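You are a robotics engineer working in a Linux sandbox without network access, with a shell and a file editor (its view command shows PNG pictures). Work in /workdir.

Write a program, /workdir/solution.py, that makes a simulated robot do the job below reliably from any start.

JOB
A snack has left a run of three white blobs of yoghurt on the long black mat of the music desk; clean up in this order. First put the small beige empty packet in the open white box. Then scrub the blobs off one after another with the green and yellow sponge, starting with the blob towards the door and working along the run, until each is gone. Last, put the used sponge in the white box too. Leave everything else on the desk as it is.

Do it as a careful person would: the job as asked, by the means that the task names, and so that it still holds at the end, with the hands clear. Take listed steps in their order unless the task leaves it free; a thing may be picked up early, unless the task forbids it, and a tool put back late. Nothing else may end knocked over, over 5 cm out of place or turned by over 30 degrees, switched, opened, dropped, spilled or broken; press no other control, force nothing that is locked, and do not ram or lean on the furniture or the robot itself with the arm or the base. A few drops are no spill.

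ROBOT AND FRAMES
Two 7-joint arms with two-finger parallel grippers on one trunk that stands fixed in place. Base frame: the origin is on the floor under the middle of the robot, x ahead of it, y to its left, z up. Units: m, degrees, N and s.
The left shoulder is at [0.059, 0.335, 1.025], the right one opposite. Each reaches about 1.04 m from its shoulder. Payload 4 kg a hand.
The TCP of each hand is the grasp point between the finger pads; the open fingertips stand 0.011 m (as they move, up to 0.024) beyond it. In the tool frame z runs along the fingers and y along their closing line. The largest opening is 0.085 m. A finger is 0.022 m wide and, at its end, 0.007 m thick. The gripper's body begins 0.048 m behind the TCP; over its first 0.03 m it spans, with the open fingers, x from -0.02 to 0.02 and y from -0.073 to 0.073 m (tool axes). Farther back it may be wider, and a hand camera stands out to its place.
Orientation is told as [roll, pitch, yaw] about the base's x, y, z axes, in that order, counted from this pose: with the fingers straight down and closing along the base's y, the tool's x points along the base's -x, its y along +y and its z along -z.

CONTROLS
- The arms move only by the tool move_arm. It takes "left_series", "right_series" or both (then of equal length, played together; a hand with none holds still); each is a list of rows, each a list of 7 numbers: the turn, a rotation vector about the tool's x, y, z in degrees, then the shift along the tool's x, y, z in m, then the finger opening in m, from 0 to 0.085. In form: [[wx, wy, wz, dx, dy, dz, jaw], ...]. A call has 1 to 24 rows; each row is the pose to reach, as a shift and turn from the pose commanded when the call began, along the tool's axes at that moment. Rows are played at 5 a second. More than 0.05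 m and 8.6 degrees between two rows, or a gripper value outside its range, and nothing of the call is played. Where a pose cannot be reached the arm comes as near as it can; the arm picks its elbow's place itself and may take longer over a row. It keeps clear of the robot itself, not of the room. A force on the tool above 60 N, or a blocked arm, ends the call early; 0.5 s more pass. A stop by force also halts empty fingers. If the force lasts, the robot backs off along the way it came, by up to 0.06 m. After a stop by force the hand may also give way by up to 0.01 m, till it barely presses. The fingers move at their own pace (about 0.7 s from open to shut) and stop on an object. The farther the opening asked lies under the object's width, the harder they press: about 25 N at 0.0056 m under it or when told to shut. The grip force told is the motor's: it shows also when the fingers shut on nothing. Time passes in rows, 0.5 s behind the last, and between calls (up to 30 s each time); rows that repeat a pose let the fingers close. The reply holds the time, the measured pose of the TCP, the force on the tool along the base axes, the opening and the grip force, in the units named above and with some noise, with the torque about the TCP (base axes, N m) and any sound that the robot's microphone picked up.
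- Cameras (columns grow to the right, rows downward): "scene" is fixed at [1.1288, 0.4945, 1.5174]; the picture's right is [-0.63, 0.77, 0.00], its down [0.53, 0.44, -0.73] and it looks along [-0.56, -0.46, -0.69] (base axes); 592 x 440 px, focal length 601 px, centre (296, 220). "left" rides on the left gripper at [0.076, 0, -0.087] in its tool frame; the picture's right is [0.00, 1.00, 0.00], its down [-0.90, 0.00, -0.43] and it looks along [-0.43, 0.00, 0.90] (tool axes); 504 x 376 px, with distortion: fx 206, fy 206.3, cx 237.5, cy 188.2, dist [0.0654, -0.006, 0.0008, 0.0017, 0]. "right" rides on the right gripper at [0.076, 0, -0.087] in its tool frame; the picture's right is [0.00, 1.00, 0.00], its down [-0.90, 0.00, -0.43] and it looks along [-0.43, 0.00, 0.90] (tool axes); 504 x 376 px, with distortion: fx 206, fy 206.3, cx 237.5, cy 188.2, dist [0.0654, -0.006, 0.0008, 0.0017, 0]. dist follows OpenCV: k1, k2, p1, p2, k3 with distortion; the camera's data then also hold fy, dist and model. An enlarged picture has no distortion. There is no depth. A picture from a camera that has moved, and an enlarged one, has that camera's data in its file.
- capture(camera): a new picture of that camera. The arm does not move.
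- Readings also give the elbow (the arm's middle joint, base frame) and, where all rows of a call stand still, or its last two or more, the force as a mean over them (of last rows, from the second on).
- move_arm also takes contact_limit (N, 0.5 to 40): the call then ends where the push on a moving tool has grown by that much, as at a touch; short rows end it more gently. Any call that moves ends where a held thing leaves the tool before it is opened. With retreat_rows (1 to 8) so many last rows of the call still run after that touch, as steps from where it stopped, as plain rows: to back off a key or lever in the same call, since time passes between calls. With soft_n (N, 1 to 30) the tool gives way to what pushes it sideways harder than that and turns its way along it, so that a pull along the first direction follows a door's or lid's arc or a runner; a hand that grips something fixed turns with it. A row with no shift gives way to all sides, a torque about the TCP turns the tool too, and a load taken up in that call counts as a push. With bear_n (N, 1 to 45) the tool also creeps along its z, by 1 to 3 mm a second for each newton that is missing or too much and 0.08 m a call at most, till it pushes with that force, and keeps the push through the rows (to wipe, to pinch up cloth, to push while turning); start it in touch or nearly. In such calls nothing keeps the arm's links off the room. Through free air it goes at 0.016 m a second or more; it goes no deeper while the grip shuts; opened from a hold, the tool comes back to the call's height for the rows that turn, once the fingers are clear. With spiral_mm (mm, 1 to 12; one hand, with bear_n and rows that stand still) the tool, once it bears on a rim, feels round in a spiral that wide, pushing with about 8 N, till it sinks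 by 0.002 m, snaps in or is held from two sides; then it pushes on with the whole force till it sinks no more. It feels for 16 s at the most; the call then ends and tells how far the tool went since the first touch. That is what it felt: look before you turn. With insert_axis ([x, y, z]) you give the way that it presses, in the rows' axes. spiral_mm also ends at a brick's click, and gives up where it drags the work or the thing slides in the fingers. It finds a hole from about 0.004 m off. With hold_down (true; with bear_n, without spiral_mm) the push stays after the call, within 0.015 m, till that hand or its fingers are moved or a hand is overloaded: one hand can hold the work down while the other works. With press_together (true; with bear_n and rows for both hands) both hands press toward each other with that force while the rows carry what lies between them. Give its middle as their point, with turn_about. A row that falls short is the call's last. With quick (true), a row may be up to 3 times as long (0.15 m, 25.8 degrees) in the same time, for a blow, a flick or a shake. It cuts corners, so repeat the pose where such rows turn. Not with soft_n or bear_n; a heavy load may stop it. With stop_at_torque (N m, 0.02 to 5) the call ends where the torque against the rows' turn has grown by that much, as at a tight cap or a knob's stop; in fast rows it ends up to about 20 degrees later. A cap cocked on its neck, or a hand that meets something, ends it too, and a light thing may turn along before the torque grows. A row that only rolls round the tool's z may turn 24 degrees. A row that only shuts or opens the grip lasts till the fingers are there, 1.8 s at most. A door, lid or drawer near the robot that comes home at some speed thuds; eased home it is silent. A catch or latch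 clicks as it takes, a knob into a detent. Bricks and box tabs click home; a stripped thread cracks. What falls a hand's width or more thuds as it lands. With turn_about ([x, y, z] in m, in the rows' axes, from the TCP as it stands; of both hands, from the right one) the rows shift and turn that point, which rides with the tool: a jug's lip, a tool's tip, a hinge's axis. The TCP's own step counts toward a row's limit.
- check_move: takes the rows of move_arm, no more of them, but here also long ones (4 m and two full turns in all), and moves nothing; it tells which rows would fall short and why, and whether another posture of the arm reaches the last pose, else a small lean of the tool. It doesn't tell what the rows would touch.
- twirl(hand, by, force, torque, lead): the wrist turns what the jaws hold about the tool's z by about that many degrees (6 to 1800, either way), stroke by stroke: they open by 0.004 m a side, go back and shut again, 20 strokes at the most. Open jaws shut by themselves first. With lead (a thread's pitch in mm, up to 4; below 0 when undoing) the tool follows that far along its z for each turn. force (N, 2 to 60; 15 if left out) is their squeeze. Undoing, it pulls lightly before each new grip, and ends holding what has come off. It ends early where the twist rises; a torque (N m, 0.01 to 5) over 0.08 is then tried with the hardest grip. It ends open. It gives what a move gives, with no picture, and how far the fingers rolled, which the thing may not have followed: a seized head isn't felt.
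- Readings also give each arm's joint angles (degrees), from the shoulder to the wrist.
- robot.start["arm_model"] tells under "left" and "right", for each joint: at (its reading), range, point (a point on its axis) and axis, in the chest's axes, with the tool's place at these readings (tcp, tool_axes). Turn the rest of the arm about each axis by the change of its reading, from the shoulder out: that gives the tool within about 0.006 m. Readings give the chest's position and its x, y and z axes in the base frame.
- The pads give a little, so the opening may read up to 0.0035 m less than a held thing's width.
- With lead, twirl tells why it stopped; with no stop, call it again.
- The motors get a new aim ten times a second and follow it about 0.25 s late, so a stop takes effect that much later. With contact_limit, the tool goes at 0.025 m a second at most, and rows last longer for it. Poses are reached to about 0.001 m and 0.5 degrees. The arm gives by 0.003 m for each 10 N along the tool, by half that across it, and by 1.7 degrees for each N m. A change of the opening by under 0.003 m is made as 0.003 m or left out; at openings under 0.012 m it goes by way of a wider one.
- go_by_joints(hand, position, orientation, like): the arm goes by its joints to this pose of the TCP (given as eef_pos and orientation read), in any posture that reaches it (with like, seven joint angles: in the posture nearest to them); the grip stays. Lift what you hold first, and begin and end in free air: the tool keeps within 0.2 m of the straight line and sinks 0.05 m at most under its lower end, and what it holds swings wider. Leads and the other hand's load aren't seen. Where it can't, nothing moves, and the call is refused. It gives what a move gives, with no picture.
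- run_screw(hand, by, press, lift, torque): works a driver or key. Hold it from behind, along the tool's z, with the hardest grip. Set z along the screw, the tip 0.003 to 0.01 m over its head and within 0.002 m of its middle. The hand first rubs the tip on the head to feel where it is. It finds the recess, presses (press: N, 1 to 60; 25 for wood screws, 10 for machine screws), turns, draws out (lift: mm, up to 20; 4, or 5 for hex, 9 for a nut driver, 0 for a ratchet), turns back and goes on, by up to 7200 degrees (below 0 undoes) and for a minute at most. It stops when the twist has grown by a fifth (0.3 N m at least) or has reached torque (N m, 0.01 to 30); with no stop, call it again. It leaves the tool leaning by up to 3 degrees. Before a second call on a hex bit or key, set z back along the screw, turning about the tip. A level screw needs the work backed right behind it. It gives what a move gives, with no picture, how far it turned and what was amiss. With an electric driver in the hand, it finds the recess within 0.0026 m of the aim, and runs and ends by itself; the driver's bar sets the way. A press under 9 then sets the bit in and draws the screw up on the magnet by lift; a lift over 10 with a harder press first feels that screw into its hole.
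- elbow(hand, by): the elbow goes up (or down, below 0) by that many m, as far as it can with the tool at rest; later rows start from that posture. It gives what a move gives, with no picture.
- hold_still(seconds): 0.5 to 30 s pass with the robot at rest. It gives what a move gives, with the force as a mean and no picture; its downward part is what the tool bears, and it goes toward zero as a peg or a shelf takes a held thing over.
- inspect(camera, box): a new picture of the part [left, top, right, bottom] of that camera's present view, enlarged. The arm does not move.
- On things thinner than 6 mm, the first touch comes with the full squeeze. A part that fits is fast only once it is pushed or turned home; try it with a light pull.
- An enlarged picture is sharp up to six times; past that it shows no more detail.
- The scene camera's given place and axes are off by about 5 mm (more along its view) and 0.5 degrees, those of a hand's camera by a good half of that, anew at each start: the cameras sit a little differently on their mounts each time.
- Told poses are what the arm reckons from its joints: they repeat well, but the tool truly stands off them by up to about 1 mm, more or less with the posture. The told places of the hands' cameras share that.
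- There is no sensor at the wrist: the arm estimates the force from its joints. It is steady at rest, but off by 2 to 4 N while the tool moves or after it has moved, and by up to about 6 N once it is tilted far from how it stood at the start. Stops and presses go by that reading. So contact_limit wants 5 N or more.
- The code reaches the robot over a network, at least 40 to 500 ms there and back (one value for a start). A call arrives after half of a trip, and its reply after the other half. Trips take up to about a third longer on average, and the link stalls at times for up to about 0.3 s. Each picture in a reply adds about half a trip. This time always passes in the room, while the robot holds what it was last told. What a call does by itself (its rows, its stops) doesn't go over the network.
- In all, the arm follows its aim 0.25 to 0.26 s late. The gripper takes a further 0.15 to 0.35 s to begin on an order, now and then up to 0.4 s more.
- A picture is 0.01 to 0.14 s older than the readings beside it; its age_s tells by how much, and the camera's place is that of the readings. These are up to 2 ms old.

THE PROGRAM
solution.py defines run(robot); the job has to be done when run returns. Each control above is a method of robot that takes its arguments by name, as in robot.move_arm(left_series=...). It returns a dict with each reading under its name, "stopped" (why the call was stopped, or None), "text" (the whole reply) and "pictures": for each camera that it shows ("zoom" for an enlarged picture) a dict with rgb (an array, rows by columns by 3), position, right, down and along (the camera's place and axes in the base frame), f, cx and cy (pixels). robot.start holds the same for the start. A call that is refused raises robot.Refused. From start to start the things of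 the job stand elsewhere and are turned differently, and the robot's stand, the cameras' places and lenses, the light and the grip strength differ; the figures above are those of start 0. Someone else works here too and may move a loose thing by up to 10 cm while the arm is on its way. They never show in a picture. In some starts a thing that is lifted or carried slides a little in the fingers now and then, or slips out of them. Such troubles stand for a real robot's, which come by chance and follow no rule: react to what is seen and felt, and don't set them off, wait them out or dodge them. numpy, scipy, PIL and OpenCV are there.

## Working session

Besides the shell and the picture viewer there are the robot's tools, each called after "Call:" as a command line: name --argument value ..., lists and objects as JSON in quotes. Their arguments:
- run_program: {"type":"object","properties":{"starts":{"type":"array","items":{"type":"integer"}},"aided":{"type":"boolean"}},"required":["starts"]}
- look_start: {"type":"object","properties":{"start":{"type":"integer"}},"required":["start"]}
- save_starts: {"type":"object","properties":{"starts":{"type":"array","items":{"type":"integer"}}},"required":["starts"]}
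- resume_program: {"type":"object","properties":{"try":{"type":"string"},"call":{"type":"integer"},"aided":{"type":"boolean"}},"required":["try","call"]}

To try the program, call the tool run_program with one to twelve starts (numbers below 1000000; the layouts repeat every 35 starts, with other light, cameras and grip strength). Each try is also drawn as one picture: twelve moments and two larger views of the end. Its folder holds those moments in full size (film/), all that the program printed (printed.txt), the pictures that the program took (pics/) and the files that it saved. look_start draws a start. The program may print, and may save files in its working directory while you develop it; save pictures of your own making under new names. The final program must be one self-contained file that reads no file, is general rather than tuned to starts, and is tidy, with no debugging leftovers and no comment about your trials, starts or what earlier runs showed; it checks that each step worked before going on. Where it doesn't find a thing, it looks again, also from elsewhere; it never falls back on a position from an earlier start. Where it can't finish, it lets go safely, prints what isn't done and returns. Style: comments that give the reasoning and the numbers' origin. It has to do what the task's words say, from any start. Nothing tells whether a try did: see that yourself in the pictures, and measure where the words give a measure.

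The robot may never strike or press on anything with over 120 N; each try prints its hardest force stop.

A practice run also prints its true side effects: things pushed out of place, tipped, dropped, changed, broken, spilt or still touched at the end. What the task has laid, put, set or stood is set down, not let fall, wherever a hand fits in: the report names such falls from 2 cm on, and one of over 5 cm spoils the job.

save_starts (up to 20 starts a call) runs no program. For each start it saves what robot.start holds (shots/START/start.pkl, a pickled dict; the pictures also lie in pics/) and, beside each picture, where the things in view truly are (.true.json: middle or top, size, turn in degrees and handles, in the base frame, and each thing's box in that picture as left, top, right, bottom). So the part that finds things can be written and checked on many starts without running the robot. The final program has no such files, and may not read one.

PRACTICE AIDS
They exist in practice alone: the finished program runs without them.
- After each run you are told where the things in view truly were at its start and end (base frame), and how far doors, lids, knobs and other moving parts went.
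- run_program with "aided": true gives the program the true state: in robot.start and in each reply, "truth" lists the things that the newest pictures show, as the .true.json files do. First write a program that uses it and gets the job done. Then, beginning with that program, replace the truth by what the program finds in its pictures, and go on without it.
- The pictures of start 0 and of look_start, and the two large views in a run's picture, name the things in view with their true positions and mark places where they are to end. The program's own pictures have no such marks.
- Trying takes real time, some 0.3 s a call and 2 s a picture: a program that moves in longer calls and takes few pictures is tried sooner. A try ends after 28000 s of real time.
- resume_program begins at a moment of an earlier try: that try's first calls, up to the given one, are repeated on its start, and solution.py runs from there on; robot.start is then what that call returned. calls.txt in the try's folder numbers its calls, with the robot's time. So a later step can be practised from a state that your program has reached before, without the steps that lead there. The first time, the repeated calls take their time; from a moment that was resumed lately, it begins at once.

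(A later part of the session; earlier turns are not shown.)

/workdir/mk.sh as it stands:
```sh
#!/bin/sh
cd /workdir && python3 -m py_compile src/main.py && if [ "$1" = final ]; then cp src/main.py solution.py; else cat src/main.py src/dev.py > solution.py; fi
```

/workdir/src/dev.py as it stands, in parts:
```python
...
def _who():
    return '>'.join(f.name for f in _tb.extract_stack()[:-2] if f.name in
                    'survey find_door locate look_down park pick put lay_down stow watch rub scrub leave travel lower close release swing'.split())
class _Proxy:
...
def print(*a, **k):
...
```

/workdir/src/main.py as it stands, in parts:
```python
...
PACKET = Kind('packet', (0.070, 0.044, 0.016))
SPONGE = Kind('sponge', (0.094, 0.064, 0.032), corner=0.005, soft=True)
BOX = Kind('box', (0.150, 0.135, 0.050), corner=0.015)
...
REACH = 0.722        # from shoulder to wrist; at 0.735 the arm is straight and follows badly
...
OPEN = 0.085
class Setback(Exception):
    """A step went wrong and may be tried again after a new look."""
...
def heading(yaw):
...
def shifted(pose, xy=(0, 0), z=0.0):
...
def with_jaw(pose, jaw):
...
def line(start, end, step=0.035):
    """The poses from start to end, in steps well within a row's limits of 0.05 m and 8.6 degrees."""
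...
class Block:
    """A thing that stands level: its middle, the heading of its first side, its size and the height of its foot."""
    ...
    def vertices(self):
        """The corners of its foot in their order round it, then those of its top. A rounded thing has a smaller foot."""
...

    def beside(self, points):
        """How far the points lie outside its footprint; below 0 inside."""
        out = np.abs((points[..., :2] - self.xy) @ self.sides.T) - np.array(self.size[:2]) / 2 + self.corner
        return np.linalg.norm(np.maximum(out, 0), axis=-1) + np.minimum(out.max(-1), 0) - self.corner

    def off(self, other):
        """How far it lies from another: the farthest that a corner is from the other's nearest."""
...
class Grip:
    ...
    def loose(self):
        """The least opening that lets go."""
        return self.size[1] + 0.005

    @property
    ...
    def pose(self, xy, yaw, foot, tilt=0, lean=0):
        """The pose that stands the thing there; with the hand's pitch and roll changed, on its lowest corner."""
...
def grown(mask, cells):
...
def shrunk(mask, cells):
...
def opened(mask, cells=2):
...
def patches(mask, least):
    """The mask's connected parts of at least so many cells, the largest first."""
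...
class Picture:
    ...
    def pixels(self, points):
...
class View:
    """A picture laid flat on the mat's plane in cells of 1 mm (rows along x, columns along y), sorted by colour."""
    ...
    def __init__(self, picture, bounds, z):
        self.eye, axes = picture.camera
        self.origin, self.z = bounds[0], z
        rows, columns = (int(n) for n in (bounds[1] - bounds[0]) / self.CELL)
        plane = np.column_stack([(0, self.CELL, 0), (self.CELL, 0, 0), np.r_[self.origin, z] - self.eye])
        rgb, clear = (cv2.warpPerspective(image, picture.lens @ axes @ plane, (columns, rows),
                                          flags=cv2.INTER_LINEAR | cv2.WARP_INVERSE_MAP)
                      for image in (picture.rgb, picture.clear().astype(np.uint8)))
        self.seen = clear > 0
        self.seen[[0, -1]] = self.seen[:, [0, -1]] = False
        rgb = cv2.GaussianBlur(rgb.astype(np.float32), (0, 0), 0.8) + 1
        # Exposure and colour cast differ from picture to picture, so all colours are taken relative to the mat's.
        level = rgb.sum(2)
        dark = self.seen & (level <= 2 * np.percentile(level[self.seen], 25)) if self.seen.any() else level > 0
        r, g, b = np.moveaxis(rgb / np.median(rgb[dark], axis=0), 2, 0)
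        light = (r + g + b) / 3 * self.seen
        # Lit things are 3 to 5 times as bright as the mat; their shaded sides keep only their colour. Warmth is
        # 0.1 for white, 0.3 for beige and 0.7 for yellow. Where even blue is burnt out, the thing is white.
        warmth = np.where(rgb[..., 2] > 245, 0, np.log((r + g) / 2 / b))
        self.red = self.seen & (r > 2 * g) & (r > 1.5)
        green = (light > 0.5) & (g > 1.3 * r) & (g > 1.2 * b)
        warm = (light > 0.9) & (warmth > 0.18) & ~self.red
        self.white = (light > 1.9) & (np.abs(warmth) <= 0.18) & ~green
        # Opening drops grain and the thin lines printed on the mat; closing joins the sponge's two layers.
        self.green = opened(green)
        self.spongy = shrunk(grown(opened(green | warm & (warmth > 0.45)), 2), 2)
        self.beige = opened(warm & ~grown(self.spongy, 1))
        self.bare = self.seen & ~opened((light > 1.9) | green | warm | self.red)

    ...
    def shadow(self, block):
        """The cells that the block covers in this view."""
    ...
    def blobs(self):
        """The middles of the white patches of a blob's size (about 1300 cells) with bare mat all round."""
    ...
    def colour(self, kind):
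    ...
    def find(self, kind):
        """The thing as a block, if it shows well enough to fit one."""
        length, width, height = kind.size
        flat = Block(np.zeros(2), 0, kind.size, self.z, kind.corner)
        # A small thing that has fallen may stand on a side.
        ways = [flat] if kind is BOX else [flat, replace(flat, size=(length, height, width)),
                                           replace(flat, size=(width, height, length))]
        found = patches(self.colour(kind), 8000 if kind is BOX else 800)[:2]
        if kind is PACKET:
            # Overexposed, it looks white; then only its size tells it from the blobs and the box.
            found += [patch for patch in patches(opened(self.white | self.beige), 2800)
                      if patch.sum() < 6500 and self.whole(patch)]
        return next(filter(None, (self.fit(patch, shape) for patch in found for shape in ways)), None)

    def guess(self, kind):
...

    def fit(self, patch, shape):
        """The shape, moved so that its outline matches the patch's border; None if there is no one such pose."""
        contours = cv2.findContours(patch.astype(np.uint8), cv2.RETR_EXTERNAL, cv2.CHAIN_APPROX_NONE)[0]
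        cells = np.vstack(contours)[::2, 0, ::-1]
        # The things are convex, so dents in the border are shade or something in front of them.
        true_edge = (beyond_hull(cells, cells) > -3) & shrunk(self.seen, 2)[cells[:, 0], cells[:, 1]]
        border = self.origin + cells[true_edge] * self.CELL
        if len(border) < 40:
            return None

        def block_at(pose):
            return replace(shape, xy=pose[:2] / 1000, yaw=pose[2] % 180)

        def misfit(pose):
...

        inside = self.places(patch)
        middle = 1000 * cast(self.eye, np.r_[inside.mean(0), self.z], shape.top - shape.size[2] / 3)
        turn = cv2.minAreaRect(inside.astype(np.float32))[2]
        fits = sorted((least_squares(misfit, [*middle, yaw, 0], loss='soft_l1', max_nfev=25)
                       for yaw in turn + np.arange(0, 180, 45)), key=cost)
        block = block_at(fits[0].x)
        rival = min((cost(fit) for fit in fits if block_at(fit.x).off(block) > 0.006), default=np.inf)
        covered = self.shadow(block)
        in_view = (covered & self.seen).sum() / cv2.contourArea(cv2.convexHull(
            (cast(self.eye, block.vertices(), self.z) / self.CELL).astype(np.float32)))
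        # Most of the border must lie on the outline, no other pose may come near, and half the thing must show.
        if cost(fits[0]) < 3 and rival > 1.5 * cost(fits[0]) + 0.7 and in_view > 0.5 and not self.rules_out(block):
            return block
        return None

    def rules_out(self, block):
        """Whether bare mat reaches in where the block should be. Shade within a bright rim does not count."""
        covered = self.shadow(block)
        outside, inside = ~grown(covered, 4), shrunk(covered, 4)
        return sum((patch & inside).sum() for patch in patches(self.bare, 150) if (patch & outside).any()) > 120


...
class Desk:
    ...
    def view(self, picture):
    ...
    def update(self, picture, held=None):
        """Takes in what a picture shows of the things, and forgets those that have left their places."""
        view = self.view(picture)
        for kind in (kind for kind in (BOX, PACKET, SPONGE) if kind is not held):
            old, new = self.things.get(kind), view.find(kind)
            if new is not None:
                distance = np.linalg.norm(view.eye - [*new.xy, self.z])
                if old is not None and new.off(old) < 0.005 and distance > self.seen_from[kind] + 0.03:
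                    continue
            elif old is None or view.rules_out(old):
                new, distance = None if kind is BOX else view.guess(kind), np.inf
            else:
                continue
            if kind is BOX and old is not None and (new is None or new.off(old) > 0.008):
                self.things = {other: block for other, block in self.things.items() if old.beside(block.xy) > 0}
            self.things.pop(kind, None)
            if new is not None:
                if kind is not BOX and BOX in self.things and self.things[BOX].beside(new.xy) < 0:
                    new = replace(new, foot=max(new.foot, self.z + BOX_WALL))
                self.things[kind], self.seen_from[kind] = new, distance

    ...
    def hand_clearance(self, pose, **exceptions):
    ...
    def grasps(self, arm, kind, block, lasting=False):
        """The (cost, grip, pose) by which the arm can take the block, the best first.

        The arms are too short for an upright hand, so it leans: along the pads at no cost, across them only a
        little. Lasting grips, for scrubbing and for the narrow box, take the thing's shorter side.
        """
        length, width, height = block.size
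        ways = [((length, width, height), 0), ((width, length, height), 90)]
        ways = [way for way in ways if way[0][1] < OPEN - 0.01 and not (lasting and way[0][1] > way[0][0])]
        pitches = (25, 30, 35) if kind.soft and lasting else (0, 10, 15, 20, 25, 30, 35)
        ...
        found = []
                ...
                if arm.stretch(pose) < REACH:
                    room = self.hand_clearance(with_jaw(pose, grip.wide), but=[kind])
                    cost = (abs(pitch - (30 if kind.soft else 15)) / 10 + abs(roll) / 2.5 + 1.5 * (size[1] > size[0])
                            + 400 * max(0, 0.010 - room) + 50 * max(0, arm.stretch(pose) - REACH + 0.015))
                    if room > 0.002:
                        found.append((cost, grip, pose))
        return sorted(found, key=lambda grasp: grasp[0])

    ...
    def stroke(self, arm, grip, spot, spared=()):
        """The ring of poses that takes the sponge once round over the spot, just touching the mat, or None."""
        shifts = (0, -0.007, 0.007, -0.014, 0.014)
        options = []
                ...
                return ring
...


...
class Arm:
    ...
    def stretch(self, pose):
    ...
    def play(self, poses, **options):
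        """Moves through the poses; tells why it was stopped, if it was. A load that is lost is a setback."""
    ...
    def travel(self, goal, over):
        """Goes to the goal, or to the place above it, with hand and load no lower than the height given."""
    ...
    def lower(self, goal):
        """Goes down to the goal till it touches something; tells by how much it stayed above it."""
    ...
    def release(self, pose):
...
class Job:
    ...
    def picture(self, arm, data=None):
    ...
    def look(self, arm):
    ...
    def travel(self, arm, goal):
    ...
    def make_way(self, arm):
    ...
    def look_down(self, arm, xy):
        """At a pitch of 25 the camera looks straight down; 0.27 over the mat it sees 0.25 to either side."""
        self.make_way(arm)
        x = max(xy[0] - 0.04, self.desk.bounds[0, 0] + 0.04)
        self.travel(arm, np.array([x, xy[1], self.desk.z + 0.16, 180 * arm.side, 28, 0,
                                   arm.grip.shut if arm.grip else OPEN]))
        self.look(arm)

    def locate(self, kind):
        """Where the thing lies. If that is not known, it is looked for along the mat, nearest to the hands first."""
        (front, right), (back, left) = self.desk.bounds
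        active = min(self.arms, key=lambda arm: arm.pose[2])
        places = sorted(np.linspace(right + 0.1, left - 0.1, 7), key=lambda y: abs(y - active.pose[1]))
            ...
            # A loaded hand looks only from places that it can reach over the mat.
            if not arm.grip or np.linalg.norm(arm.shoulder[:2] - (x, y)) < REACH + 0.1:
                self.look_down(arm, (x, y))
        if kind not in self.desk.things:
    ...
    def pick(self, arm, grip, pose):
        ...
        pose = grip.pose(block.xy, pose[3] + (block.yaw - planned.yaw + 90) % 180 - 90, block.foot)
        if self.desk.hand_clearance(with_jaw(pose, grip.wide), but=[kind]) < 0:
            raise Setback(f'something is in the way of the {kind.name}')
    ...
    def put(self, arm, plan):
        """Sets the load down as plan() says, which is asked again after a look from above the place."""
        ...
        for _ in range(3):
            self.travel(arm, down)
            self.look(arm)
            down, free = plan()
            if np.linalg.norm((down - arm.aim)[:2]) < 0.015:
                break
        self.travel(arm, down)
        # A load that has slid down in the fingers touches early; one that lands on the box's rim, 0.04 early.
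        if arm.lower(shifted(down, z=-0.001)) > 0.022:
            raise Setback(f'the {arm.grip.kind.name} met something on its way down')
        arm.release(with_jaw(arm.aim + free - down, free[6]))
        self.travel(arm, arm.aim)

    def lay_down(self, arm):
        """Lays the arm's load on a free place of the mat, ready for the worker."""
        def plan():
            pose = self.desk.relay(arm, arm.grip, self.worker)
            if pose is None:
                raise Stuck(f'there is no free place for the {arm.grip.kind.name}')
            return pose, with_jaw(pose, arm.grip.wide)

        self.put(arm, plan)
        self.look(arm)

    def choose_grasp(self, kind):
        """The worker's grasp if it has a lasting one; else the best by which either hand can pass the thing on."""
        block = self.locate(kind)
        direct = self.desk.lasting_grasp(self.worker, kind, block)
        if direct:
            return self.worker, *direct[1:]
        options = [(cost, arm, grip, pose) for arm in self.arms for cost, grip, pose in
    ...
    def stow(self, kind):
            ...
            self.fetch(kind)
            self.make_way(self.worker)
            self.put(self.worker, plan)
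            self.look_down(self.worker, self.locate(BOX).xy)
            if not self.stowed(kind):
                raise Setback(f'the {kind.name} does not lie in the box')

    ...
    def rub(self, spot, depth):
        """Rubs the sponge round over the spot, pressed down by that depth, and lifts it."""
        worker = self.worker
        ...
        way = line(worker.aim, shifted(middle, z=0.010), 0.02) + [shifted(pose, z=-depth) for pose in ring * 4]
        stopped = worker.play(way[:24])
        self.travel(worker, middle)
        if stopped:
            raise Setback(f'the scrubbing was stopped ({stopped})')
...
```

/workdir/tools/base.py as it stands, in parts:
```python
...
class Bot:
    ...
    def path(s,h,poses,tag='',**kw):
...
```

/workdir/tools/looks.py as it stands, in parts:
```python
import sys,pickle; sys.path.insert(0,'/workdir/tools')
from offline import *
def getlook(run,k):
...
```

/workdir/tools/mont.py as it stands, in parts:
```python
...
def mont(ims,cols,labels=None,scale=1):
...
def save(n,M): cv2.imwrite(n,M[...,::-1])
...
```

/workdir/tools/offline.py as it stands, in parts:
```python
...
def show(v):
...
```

View /workdir/view/a.png

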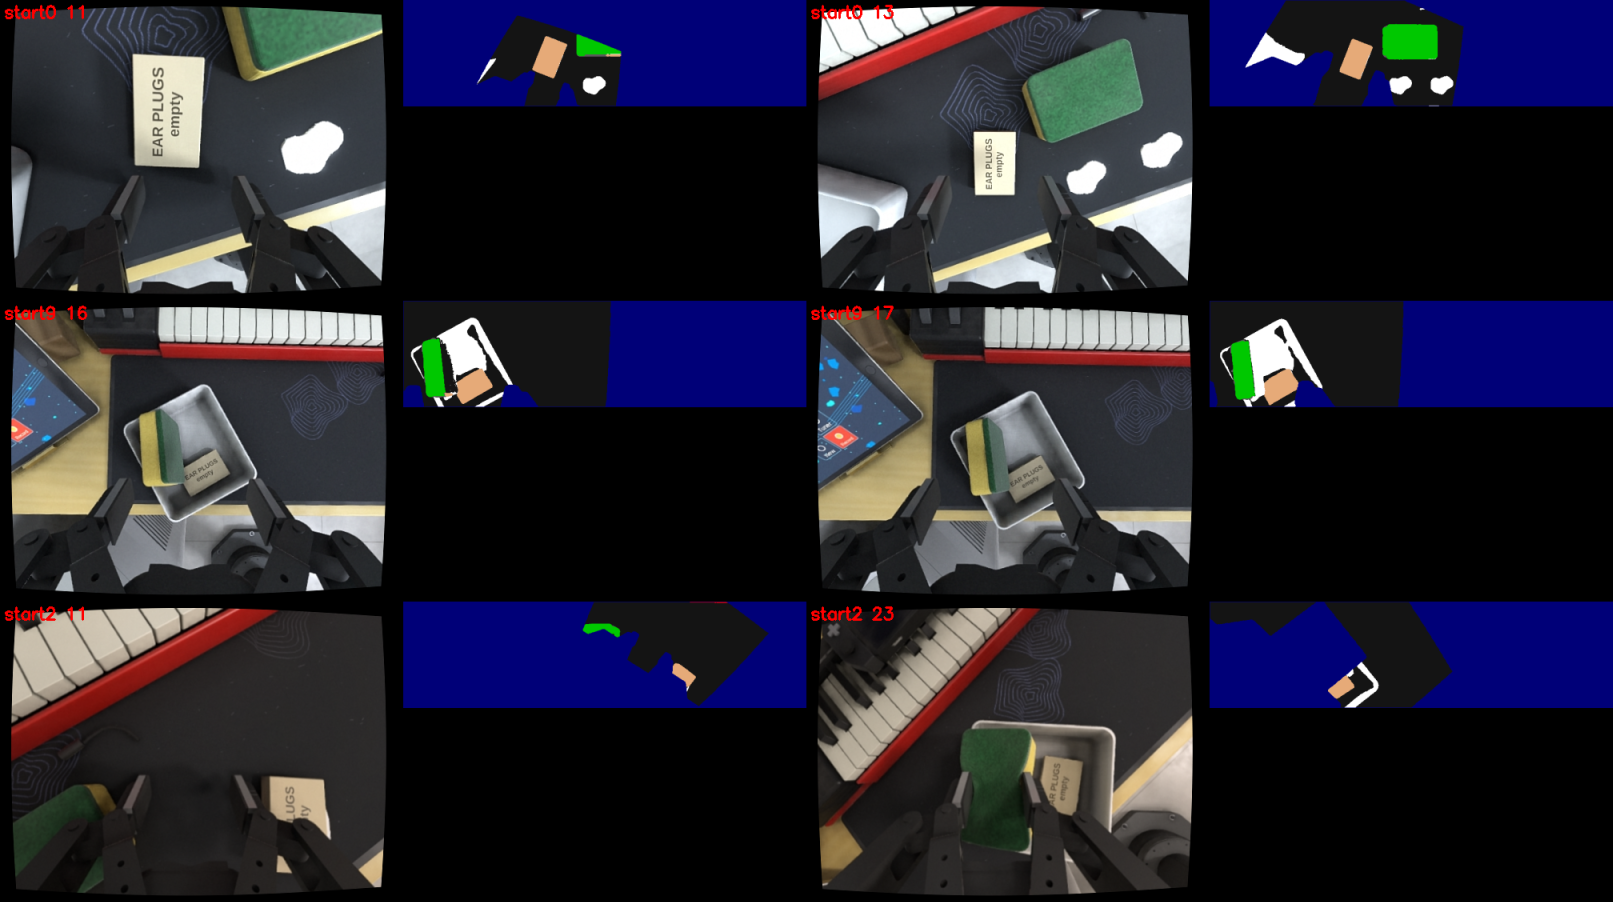

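```bash
cd /workdir && python3 - <<'E'
s=open('src/main.py').read()
def rep(a,b,n=1):
    global s
    assert s.count(a)==n,(s.count(a),a)
    s=s.replace(a,b)
rep('''    def beside(self, points):
''','''    def swollen(self, by):
        return replace(self, size=tuple(np.add(self.size, (2 * by, 2 * by, by))))

    def beside(self, points):
''')
rep('''        """The least opening that lets go."""
        return self.size[1] + 0.005
''','''        """The opening that lets go where there is little room."""
        return self.size[1] + (0.012 if self.kind.soft else 0.005)
''')
rep("self.bare = self.seen & ~opened((light > 1.9) | green | warm | self.red)","self.bare = self.seen & ~opened((light > 1.6) | green | warm | self.red)")
rep('''        covered = self.shadow(block)
        outside, inside = ~grown(covered, 4), shrunk(covered, 4)
        return sum((patch & inside).sum() for patch in patches(self.bare, 150) if (patch & outside).any()) > 120
''','''        outside, inside = ~self.shadow(block.swollen(0.005)), self.shadow(block.swollen(-0.005))
        return sum((patch & inside).sum() for patch in patches(self.bare, 150) if (patch & outside).any()) > 120

    def overflows(self, kind, block):
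        """Whether the thing's colour runs on from the block over more than a blob's area could account for."""
        outside, inside = ~self.shadow(block.swollen(0.006)), self.shadow(block)
        beyond = sum((patch & outside).sum() for patch in patches(self.colour(kind), 150) if (patch & inside).any())
        return beyond > (1500 if kind is BOX else 300)
''')
rep("elif old is None or view.rules_out(old):","elif old is None or view.rules_out(old) or view.overflows(kind, old):")
rep("shifts = (0, -0.007, 0.007, -0.014, 0.014)","shifts = 0.007 * np.arange(-3, 4)")
rep('''        """At a pitch of 25 the camera looks straight down; 0.27 over the mat it sees 0.25 to either side."""
        self.make_way(arm)
        x = max(xy[0] - 0.04, self.desk.bounds[0, 0] + 0.04)
        self.travel(arm, np.array([x, xy[1], self.desk.z + 0.16, 180 * arm.side, 28, 0,
                                   arm.grip.shut if arm.grip else OPEN]))
        self.look(arm)
''','''        """At a pitch of 25 the camera looks straight down; 0.27 over the mat it sees 0.25 to either side."""
        self.make_way(arm)
        front = self.desk.bounds[0, 0] + 0.04
        if arm.grip:
            # A load hides what lies under it, so the look is from the side, and from lower down in case it slips.
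            place, jaw = (front + 0.01, xy[1] - 0.17 * arm.side, self.desk.z + 0.12), arm.grip.shut
        else:
            place, jaw = (max(xy[0] - 0.04, front), xy[1], self.desk.z + 0.16), OPEN
        self.travel(arm, np.array([*place, 180 * arm.side, 28, 0, jaw]))
        self.look(arm)
''')
rep('''            if not arm.grip or np.linalg.norm(arm.shoulder[:2] - (x, y)) < REACH + 0.1:
''','''            if not arm.grip or arm.side * y > 0:
''')
rep('''        self.travel(arm, down)
        # A load that has slid down in the fingers touches early; one that lands on the box's rim, 0.04 early.
        if arm.lower(shifted(down, z=-0.001)) > 0.022:
            raise Setback(f'the {arm.grip.kind.name} met something on its way down')
        arm.release(with_jaw(arm.aim + free - down, free[6]))
        self.travel(arm, arm.aim)
''','''        self.travel(arm, down)
        kind, box = arm.grip.kind, self.desk.things.get(BOX)
        # A load that has slid down in the fingers touches early; one that lands on the box's rim, 0.04 early.
        if arm.lower(shifted(down, z=-0.001)) > 0.022:
            self.desk.things.pop(BOX, None)
            raise Setback(f'the {kind.name} met something on its way down')
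        if box is not None and box.beside(down) < 0 and self.desk.view(self.picture(arm)).rules_out(box.swollen(-0.01)):
            del self.desk.things[BOX]
            raise Setback('the box moved while the hand came down')
        arm.release(with_jaw(arm.aim + free - down, free[6]))
        if kind.soft:
            self.shed(arm, kind)
        self.travel(arm, arm.aim)

    def shed(self, arm, kind):
        """Foam can cling to a pad. Sliding the open fingers along it strips it off, against a wall if need be."""
        rest = arm.aim
        for way in (1, -1, 1):
            slides = (shifted(rest, way * length * heading(rest[3])) for length in (0.032, 0.024, 0.016))
            end = next((pose for pose in slides if self.desk.hand_clearance(pose, but=[PACKET]) > 0.002
                        and arm.stretch(pose) < REACH), rest)
            arm.play([*line(arm.aim, end, 0.01), end])
            self.travel(arm, end)
            # Only if it has stayed behind does it show the outline of a flat block on the ground.
            block = self.desk.view(self.picture(arm)).find(kind)
            if block is not None and block.size == kind.size:
                return
            arm.lower(end)
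''')
rep('''            self.make_way(self.worker)
            self.put(self.worker, plan)
''','''            self.look_down(self.worker, self.locate(BOX).xy)
            self.put(self.worker, plan)
''')
rep('''        """Rubs the sponge round over the spot, pressed down by that depth, and lifts it."""''','''        """Rubs the sponge round over the spot, pressed down by that depth, and lifts it out of the helper's view."""''')
rep('''        stopped = worker.play(way[:24])
        self.travel(worker, middle)
''','''        stopped = worker.play(way[:24])
        self.travel(worker, np.r_[self.desk.blobs[0] + (0, 0.03 * worker.side), middle[2:]])
''')
rep('''                    room = self.hand_clearance(with_jaw(pose, grip.wide), but=[kind])
                    cost = (abs(pitch - (30 if kind.soft else 15)) / 10 + abs(roll) / 2.5 + 1.5 * (size[1] > size[0])
                            + 400 * max(0, 0.010 - room) + 50 * max(0, arm.stretch(pose) - REACH + 0.015))
                    if room > 0.002:
''','''                    room = self.hand_clearance(with_jaw(pose, grip.wide), but=[kind])
                    cost = (abs(pitch - (30 if kind.soft else 15)) / 10 + abs(roll) / 2.5 + 1.5 * (size[1] > size[0])
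                            + 400 * max(0, 0.010 - room) + 50 * max(0, arm.stretch(pose) - REACH + 0.015))
                    # Grazing a blob is the last resort; touching anything else is out of the question.
                    if room > 0.002 or self.hand_clearance(with_jaw(pose, grip.wide), but=[kind], blobs=False) > 0.002:
''')
rep("if self.desk.hand_clearance(with_jaw(pose, grip.wide), but=[kind]) < 0:","if self.desk.hand_clearance(with_jaw(pose, grip.wide), but=[kind], blobs=False) < 0:")
open('src/main.py','w').write(s)
s=open('src/dev.py').read()
s=s.replace("close release swing","close release swing shed")
open('src/dev.py','w').write(s)
E
python3 tools/offline.py | tail -21 | cut -c1-150; cat > /tmp/t8.py <<'E'
import sys; sys.path.insert(0,'/workdir/tools')
from looks import *
for run,xy,yaw,ks in (('010_start0',[.719,.316],142,range(1,26)),('010_start2',[.746,.135],39,range(1,25)),('010_start9',[.651,.354],29,range(1,31))):
    b=Block(np.array(xy),yaw,BOX.size,.753,BOX.corner); out=[]
    for k in ks:
        p,bo,z=getlook(run,k); v=View(p,bo,z); f=v.find(BOX)
        out.append(f"{k}:{'F%.0f'%(1000*f.off(b)) if f else ''}{'R' if v.rules_out(b) else ''}{'O' if v.overflows(BOX,b) else ''}")
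    print(run,' '.join(o for o in out if o[-1]!=':'))
E
python3 /tmp/t8.py
```

```text
packet rsurvey found 12 maxerr 2.6 [] wrongshape [] missed [] falseout [] t 0.06
packet rnear found 9 maxerr 3.2 [] wrongshape [] missed [] falseout [] t 0.14
packet lsurvey found 12 maxerr 3.9 [] wrongshape [] missed [] falseout [] t 0.05
packet lnear found 11 maxerr 2.2 [] wrongshape [] missed [] falseout [] t 0.14
packet lside found 5 maxerr 5.4 [] wrongshape [] missed [] falseout [] t 0.15
packet lbox found 0 maxerr 0.0 [] wrongshape [] missed [] falseout [] t 0.00
packet lmic found 6 maxerr 5.2 [] wrongshape [] missed [] falseout [] t 0.05
sponge rsurvey found 12 maxerr 6.0 [] wrongshape [] missed [] falseout [] t 0.04
sponge rnear found 9 maxerr 5.7 [] wrongshape [] missed [] falseout [] t 0.16
sponge lsurvey found 12 maxerr 3.3 [] wrongshape [] missed [] falseout [] t 0.04
sponge lnear found 12 maxerr 4.7 [] wrongshape [] missed [] falseout [] t 0.06
sponge lside found 10 maxerr 4.0 [] wrongshape [] missed [] falseout [] t 0.17
sponge lbox found 8 maxerr 4.7 [] wrongshape [] missed [] falseout [] t 0.14
sponge lmic found 10 maxerr 6.0 [] wrongshape [] missed [] falseout [] t 0.30
box rsurvey found 0 maxerr 0.0 [] wrongshape [] missed [] falseout [] t 0.05
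box rnear found 0 maxerr 0.0 [] wrongshape [] missed [] falseout [] t 0.00
box lsurvey found 11 maxerr 4.8 [] wrongshape [] missed [(30, np.float64(0.99))] falseout [] t 0.05
box lnear found 0 maxerr 0.0 [] wrongshape [] missed [(2, np.float64(0.65))] falseout [] t 0.05
box lside found 0 maxerr 0.0 [] wrongshape [] missed [] falseout [] t 0.00
box lbox found 12 maxerr 2.4 [] wrongshape [] missed [] falseout [] t 0.05
box lmic found 9 maxerr 4.9 [] wrongshape [] missed [] falseout [] t 0.06
010_start0 1:F2 12:F2 13:R 14:R 15:F2 17:F1 25:F1
010_start2 1:F2 2:F3 16:F1 24:F1
010_start9 1:F3 9:F2 16:R 17:R 18:R 19:R 24:R 25:R
```

```bash
cd /workdir && cat > /tmp/t9.py <<'E'
import sys; sys.path.insert(0,'/workdir/tools')
from looks import *
ims=[]
for run,xy,yaw,ks in (('010_start0',[.719,.316],142,(13,14)),('010_start9',[.651,.354],29,(16,24))):
    b=Block(np.array(xy),yaw,BOX.size,.753,BOX.corner)
    for k in ks:
        p,bo,z=getlook(run,k); v=View(p,bo,z); im=p.rgb.copy()
        for ring in np.split(b.vertices(),2): cv2.polylines(im,[p.pixels(ring).round().astype(np.int32)],True,(255,0,255),1)
        m=show(v); cv2.drawContours(m,cv2.findContours(v.shadow(b).astype(np.uint8),cv2.RETR_LIST,cv2.CHAIN_APPROX_NONE)[0],-1,(255,0,255),1)
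        ims+=[im[90:,:300], cv2.resize(m[::-1,::-1][:,:300],None,fx=1.2,fy=1.2)]
        if k==16: print(p.rgb[170:200:6,218:226:3].reshape(-1,3), np.median(p.rgb[120:200,350:420].reshape(-1,3),0))
mont.save('view/a.png',mont.mont(ims,4))
E
python3 /tmp/t9.py
```

```text
[[ 82 104  96]
 [ 91 112 104]
 [112 125 124]
 [ 85 108  98]
 [ 90 111 103]
 [ 94 110 105]
 [ 79 102  92]
 [ 87 107  99]
 [ 91 110 102]
 [ 79  99  90]
 [ 89 111 100]
 [ 91 111 102]
 [ 80 101  91]
 [ 87 107  98]
 [ 87 109  99]] [49. 52. 59.]
```

View /workdir/view/a.png

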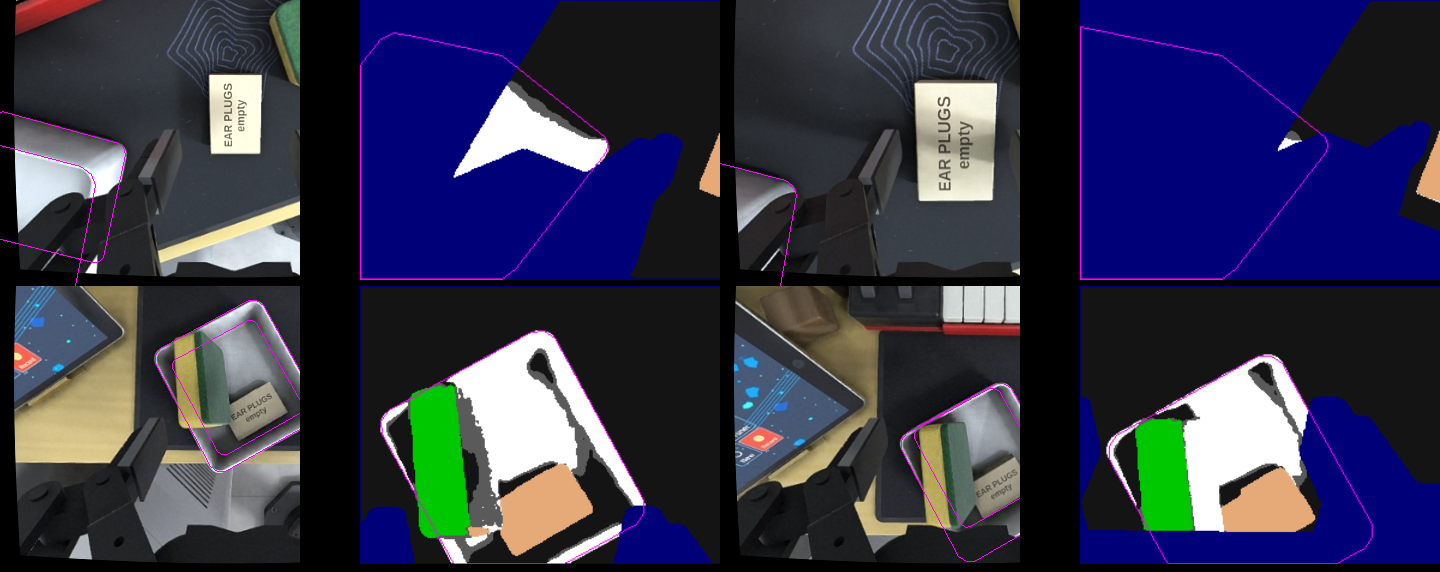

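```bash
cd /workdir && python3 - <<'E'
s=open('src/main.py').read()
def rep(a,b,n=1):
    global s
    assert s.count(a)==n,(s.count(a),a)
    s=s.replace(a,b)
rep("green = (light > 0.5) & (g > 1.3 * r) & (g > 1.2 * b)","green = self.seen & (g - np.maximum(r, b) > 0.08 + 0.11 * light) & (rgb[..., 2] < 245)")
rep("self.bare = self.seen & ~opened((light > 1.6) | green | warm | self.red)","self.bare = self.seen & (light < 2.1) & ~opened((light > 1.6) | green | warm | self.red)")
rep('''        """Whether bare mat reaches in where the block should be. Shade within a bright rim does not count."""
        outside, inside = ~self.shadow(block.swollen(0.005)), self.shadow(block.swollen(-0.005))
''','''        """Whether bare mat reaches in where the block's top should be. Shade within a bright rim does not count."""
        lid = replace(block, foot=block.top - 0.006, size=(*block.size[:2], 0.006))
        outside, inside = ~self.shadow(block.swollen(0.005)), self.shadow(lid.swollen(-0.005))
''')
rep('''        return next(filter(None, (self.fit(patch, shape) for patch in found for shape in ways)), None)
''','''        plain = self.seen if kind is SPONGE else self.seen & ~grown(self.spongy, 3)
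        return next(filter(None, (self.fit(patch, shape, plain) for patch in found for shape in ways)), None)
''')
rep('''    def fit(self, patch, shape):
        """The shape, moved so that its outline matches the patch's border; None if there is no one such pose."""''','''    def fit(self, patch, shape, plain):
        """The shape, moved so that its outline matches the patch's border where that is in plain view, or None."""''')
rep("shrunk(self.seen, 2)[cells[:, 0], cells[:, 1]]","shrunk(plain, 2)[cells[:, 0], cells[:, 1]]")
open('src/main.py','w').write(s)
E
python3 tools/offline.py | cut -c1-130 | tail -23; python3 /tmp/t8.py; timeout 300 python3 tools/plan.py "range(35)" | grep -c "STUCK\|STACK"; ./mk.sh
```

```text
25 True True door -42 z 0.753 0.753 bounds [ 0.624 -0.441  0.856  0.43 ] kb [0.85  0.856 0.861] blobs [-0.2  0.4 -0.3  0.2 -0.4  0
30 True True door -42 z 0.753 0.753 bounds [ 0.624 -0.444  0.858  0.432] kb [0.852 0.859 0.865] blobs [ 0.7 -1.3  0.8 -1.1  0.9 -0
packet rsurvey found 12 maxerr 2.6 [] wrongshape [] missed [] falseout [] t 0.06
packet rnear found 9 maxerr 3.2 [] wrongshape [] missed [] falseout [] t 0.14
packet lsurvey found 12 maxerr 3.9 [] wrongshape [] missed [] falseout [] t 0.05
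packet lnear found 11 maxerr 2.2 [] wrongshape [] missed [] falseout [] t 0.14
packet lside found 5 maxerr 5.4 [] wrongshape [] missed [] falseout [] t 0.15
packet lbox found 0 maxerr 0.0 [] wrongshape [] missed [] falseout [] t 0.00
packet lmic found 6 maxerr 5.2 [] wrongshape [] missed [] falseout [] t 0.04
sponge rsurvey found 12 maxerr 4.0 [] wrongshape [] missed [] falseout [] t 0.05
sponge rnear found 9 maxerr 4.3 [] wrongshape [] missed [] falseout [] t 0.14
sponge lsurvey found 12 maxerr 2.5 [] wrongshape [] missed [] falseout [] t 0.04
sponge lnear found 12 maxerr 3.6 [] wrongshape [] missed [] falseout [] t 0.04
sponge lside found 10 maxerr 3.2 [] wrongshape [] missed [] falseout [] t 0.15
sponge lbox found 8 maxerr 3.7 [] wrongshape [] missed [] falseout [] t 0.15
sponge lmic found 10 maxerr 2.8 [] wrongshape [] missed [] falseout [] t 0.30
box rsurvey found 0 maxerr 0.0 [] wrongshape [] missed [] falseout [] t 0.05
box rnear found 0 maxerr 0.0 [] wrongshape [] missed [] falseout [] t 0.00
box lsurvey found 11 maxerr 4.8 [] wrongshape [] missed [(30, np.float64(0.99))] falseout [] t 0.05
box lnear found 0 maxerr 0.0 [] wrongshape [] missed [(2, np.float64(0.65))] falseout [] t 0.05
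box lside found 0 maxerr 0.0 [] wrongshape [] missed [] falseout [] t 0.00
box lbox found 12 maxerr 2.4 [] wrongshape [] missed [] falseout [] t 0.05
box lmic found 9 maxerr 4.9 [] wrongshape [] missed [] falseout [] t 0.05
010_start0 1:F2 12:F2 15:F2 17:F1 25:F1
010_start2 1:F2 2:F3 16:F1 24:F1
010_start9 1:F3 9:F2 16:R 17:R 18:F2 24:R 25:R
1
```

```bash
cd /workdir && sed -i 's/for patch in patches(self.bare, 150) if (patch & outside).any()) > 120/for patch in bare if (patch \& outside).any()) > 120/' src/main.py && python3 - <<'E'
s=open('src/main.py').read()
a="        return sum((patch & inside).sum() for patch in bare if"
s=s.replace(a,"        bare = patches(opened(self.bare, 3), 150)\n"+a)
open('src/main.py','w').write(s)
E
python3 /tmp/t8.py; ./mk.sh
```

```text
010_start0 1:F2 12:F2 15:F2 17:F1 25:F1
010_start2 1:F2 2:F3 16:F1 24:F1
010_start9 1:F3 9:F2 16:R 18:F2
```

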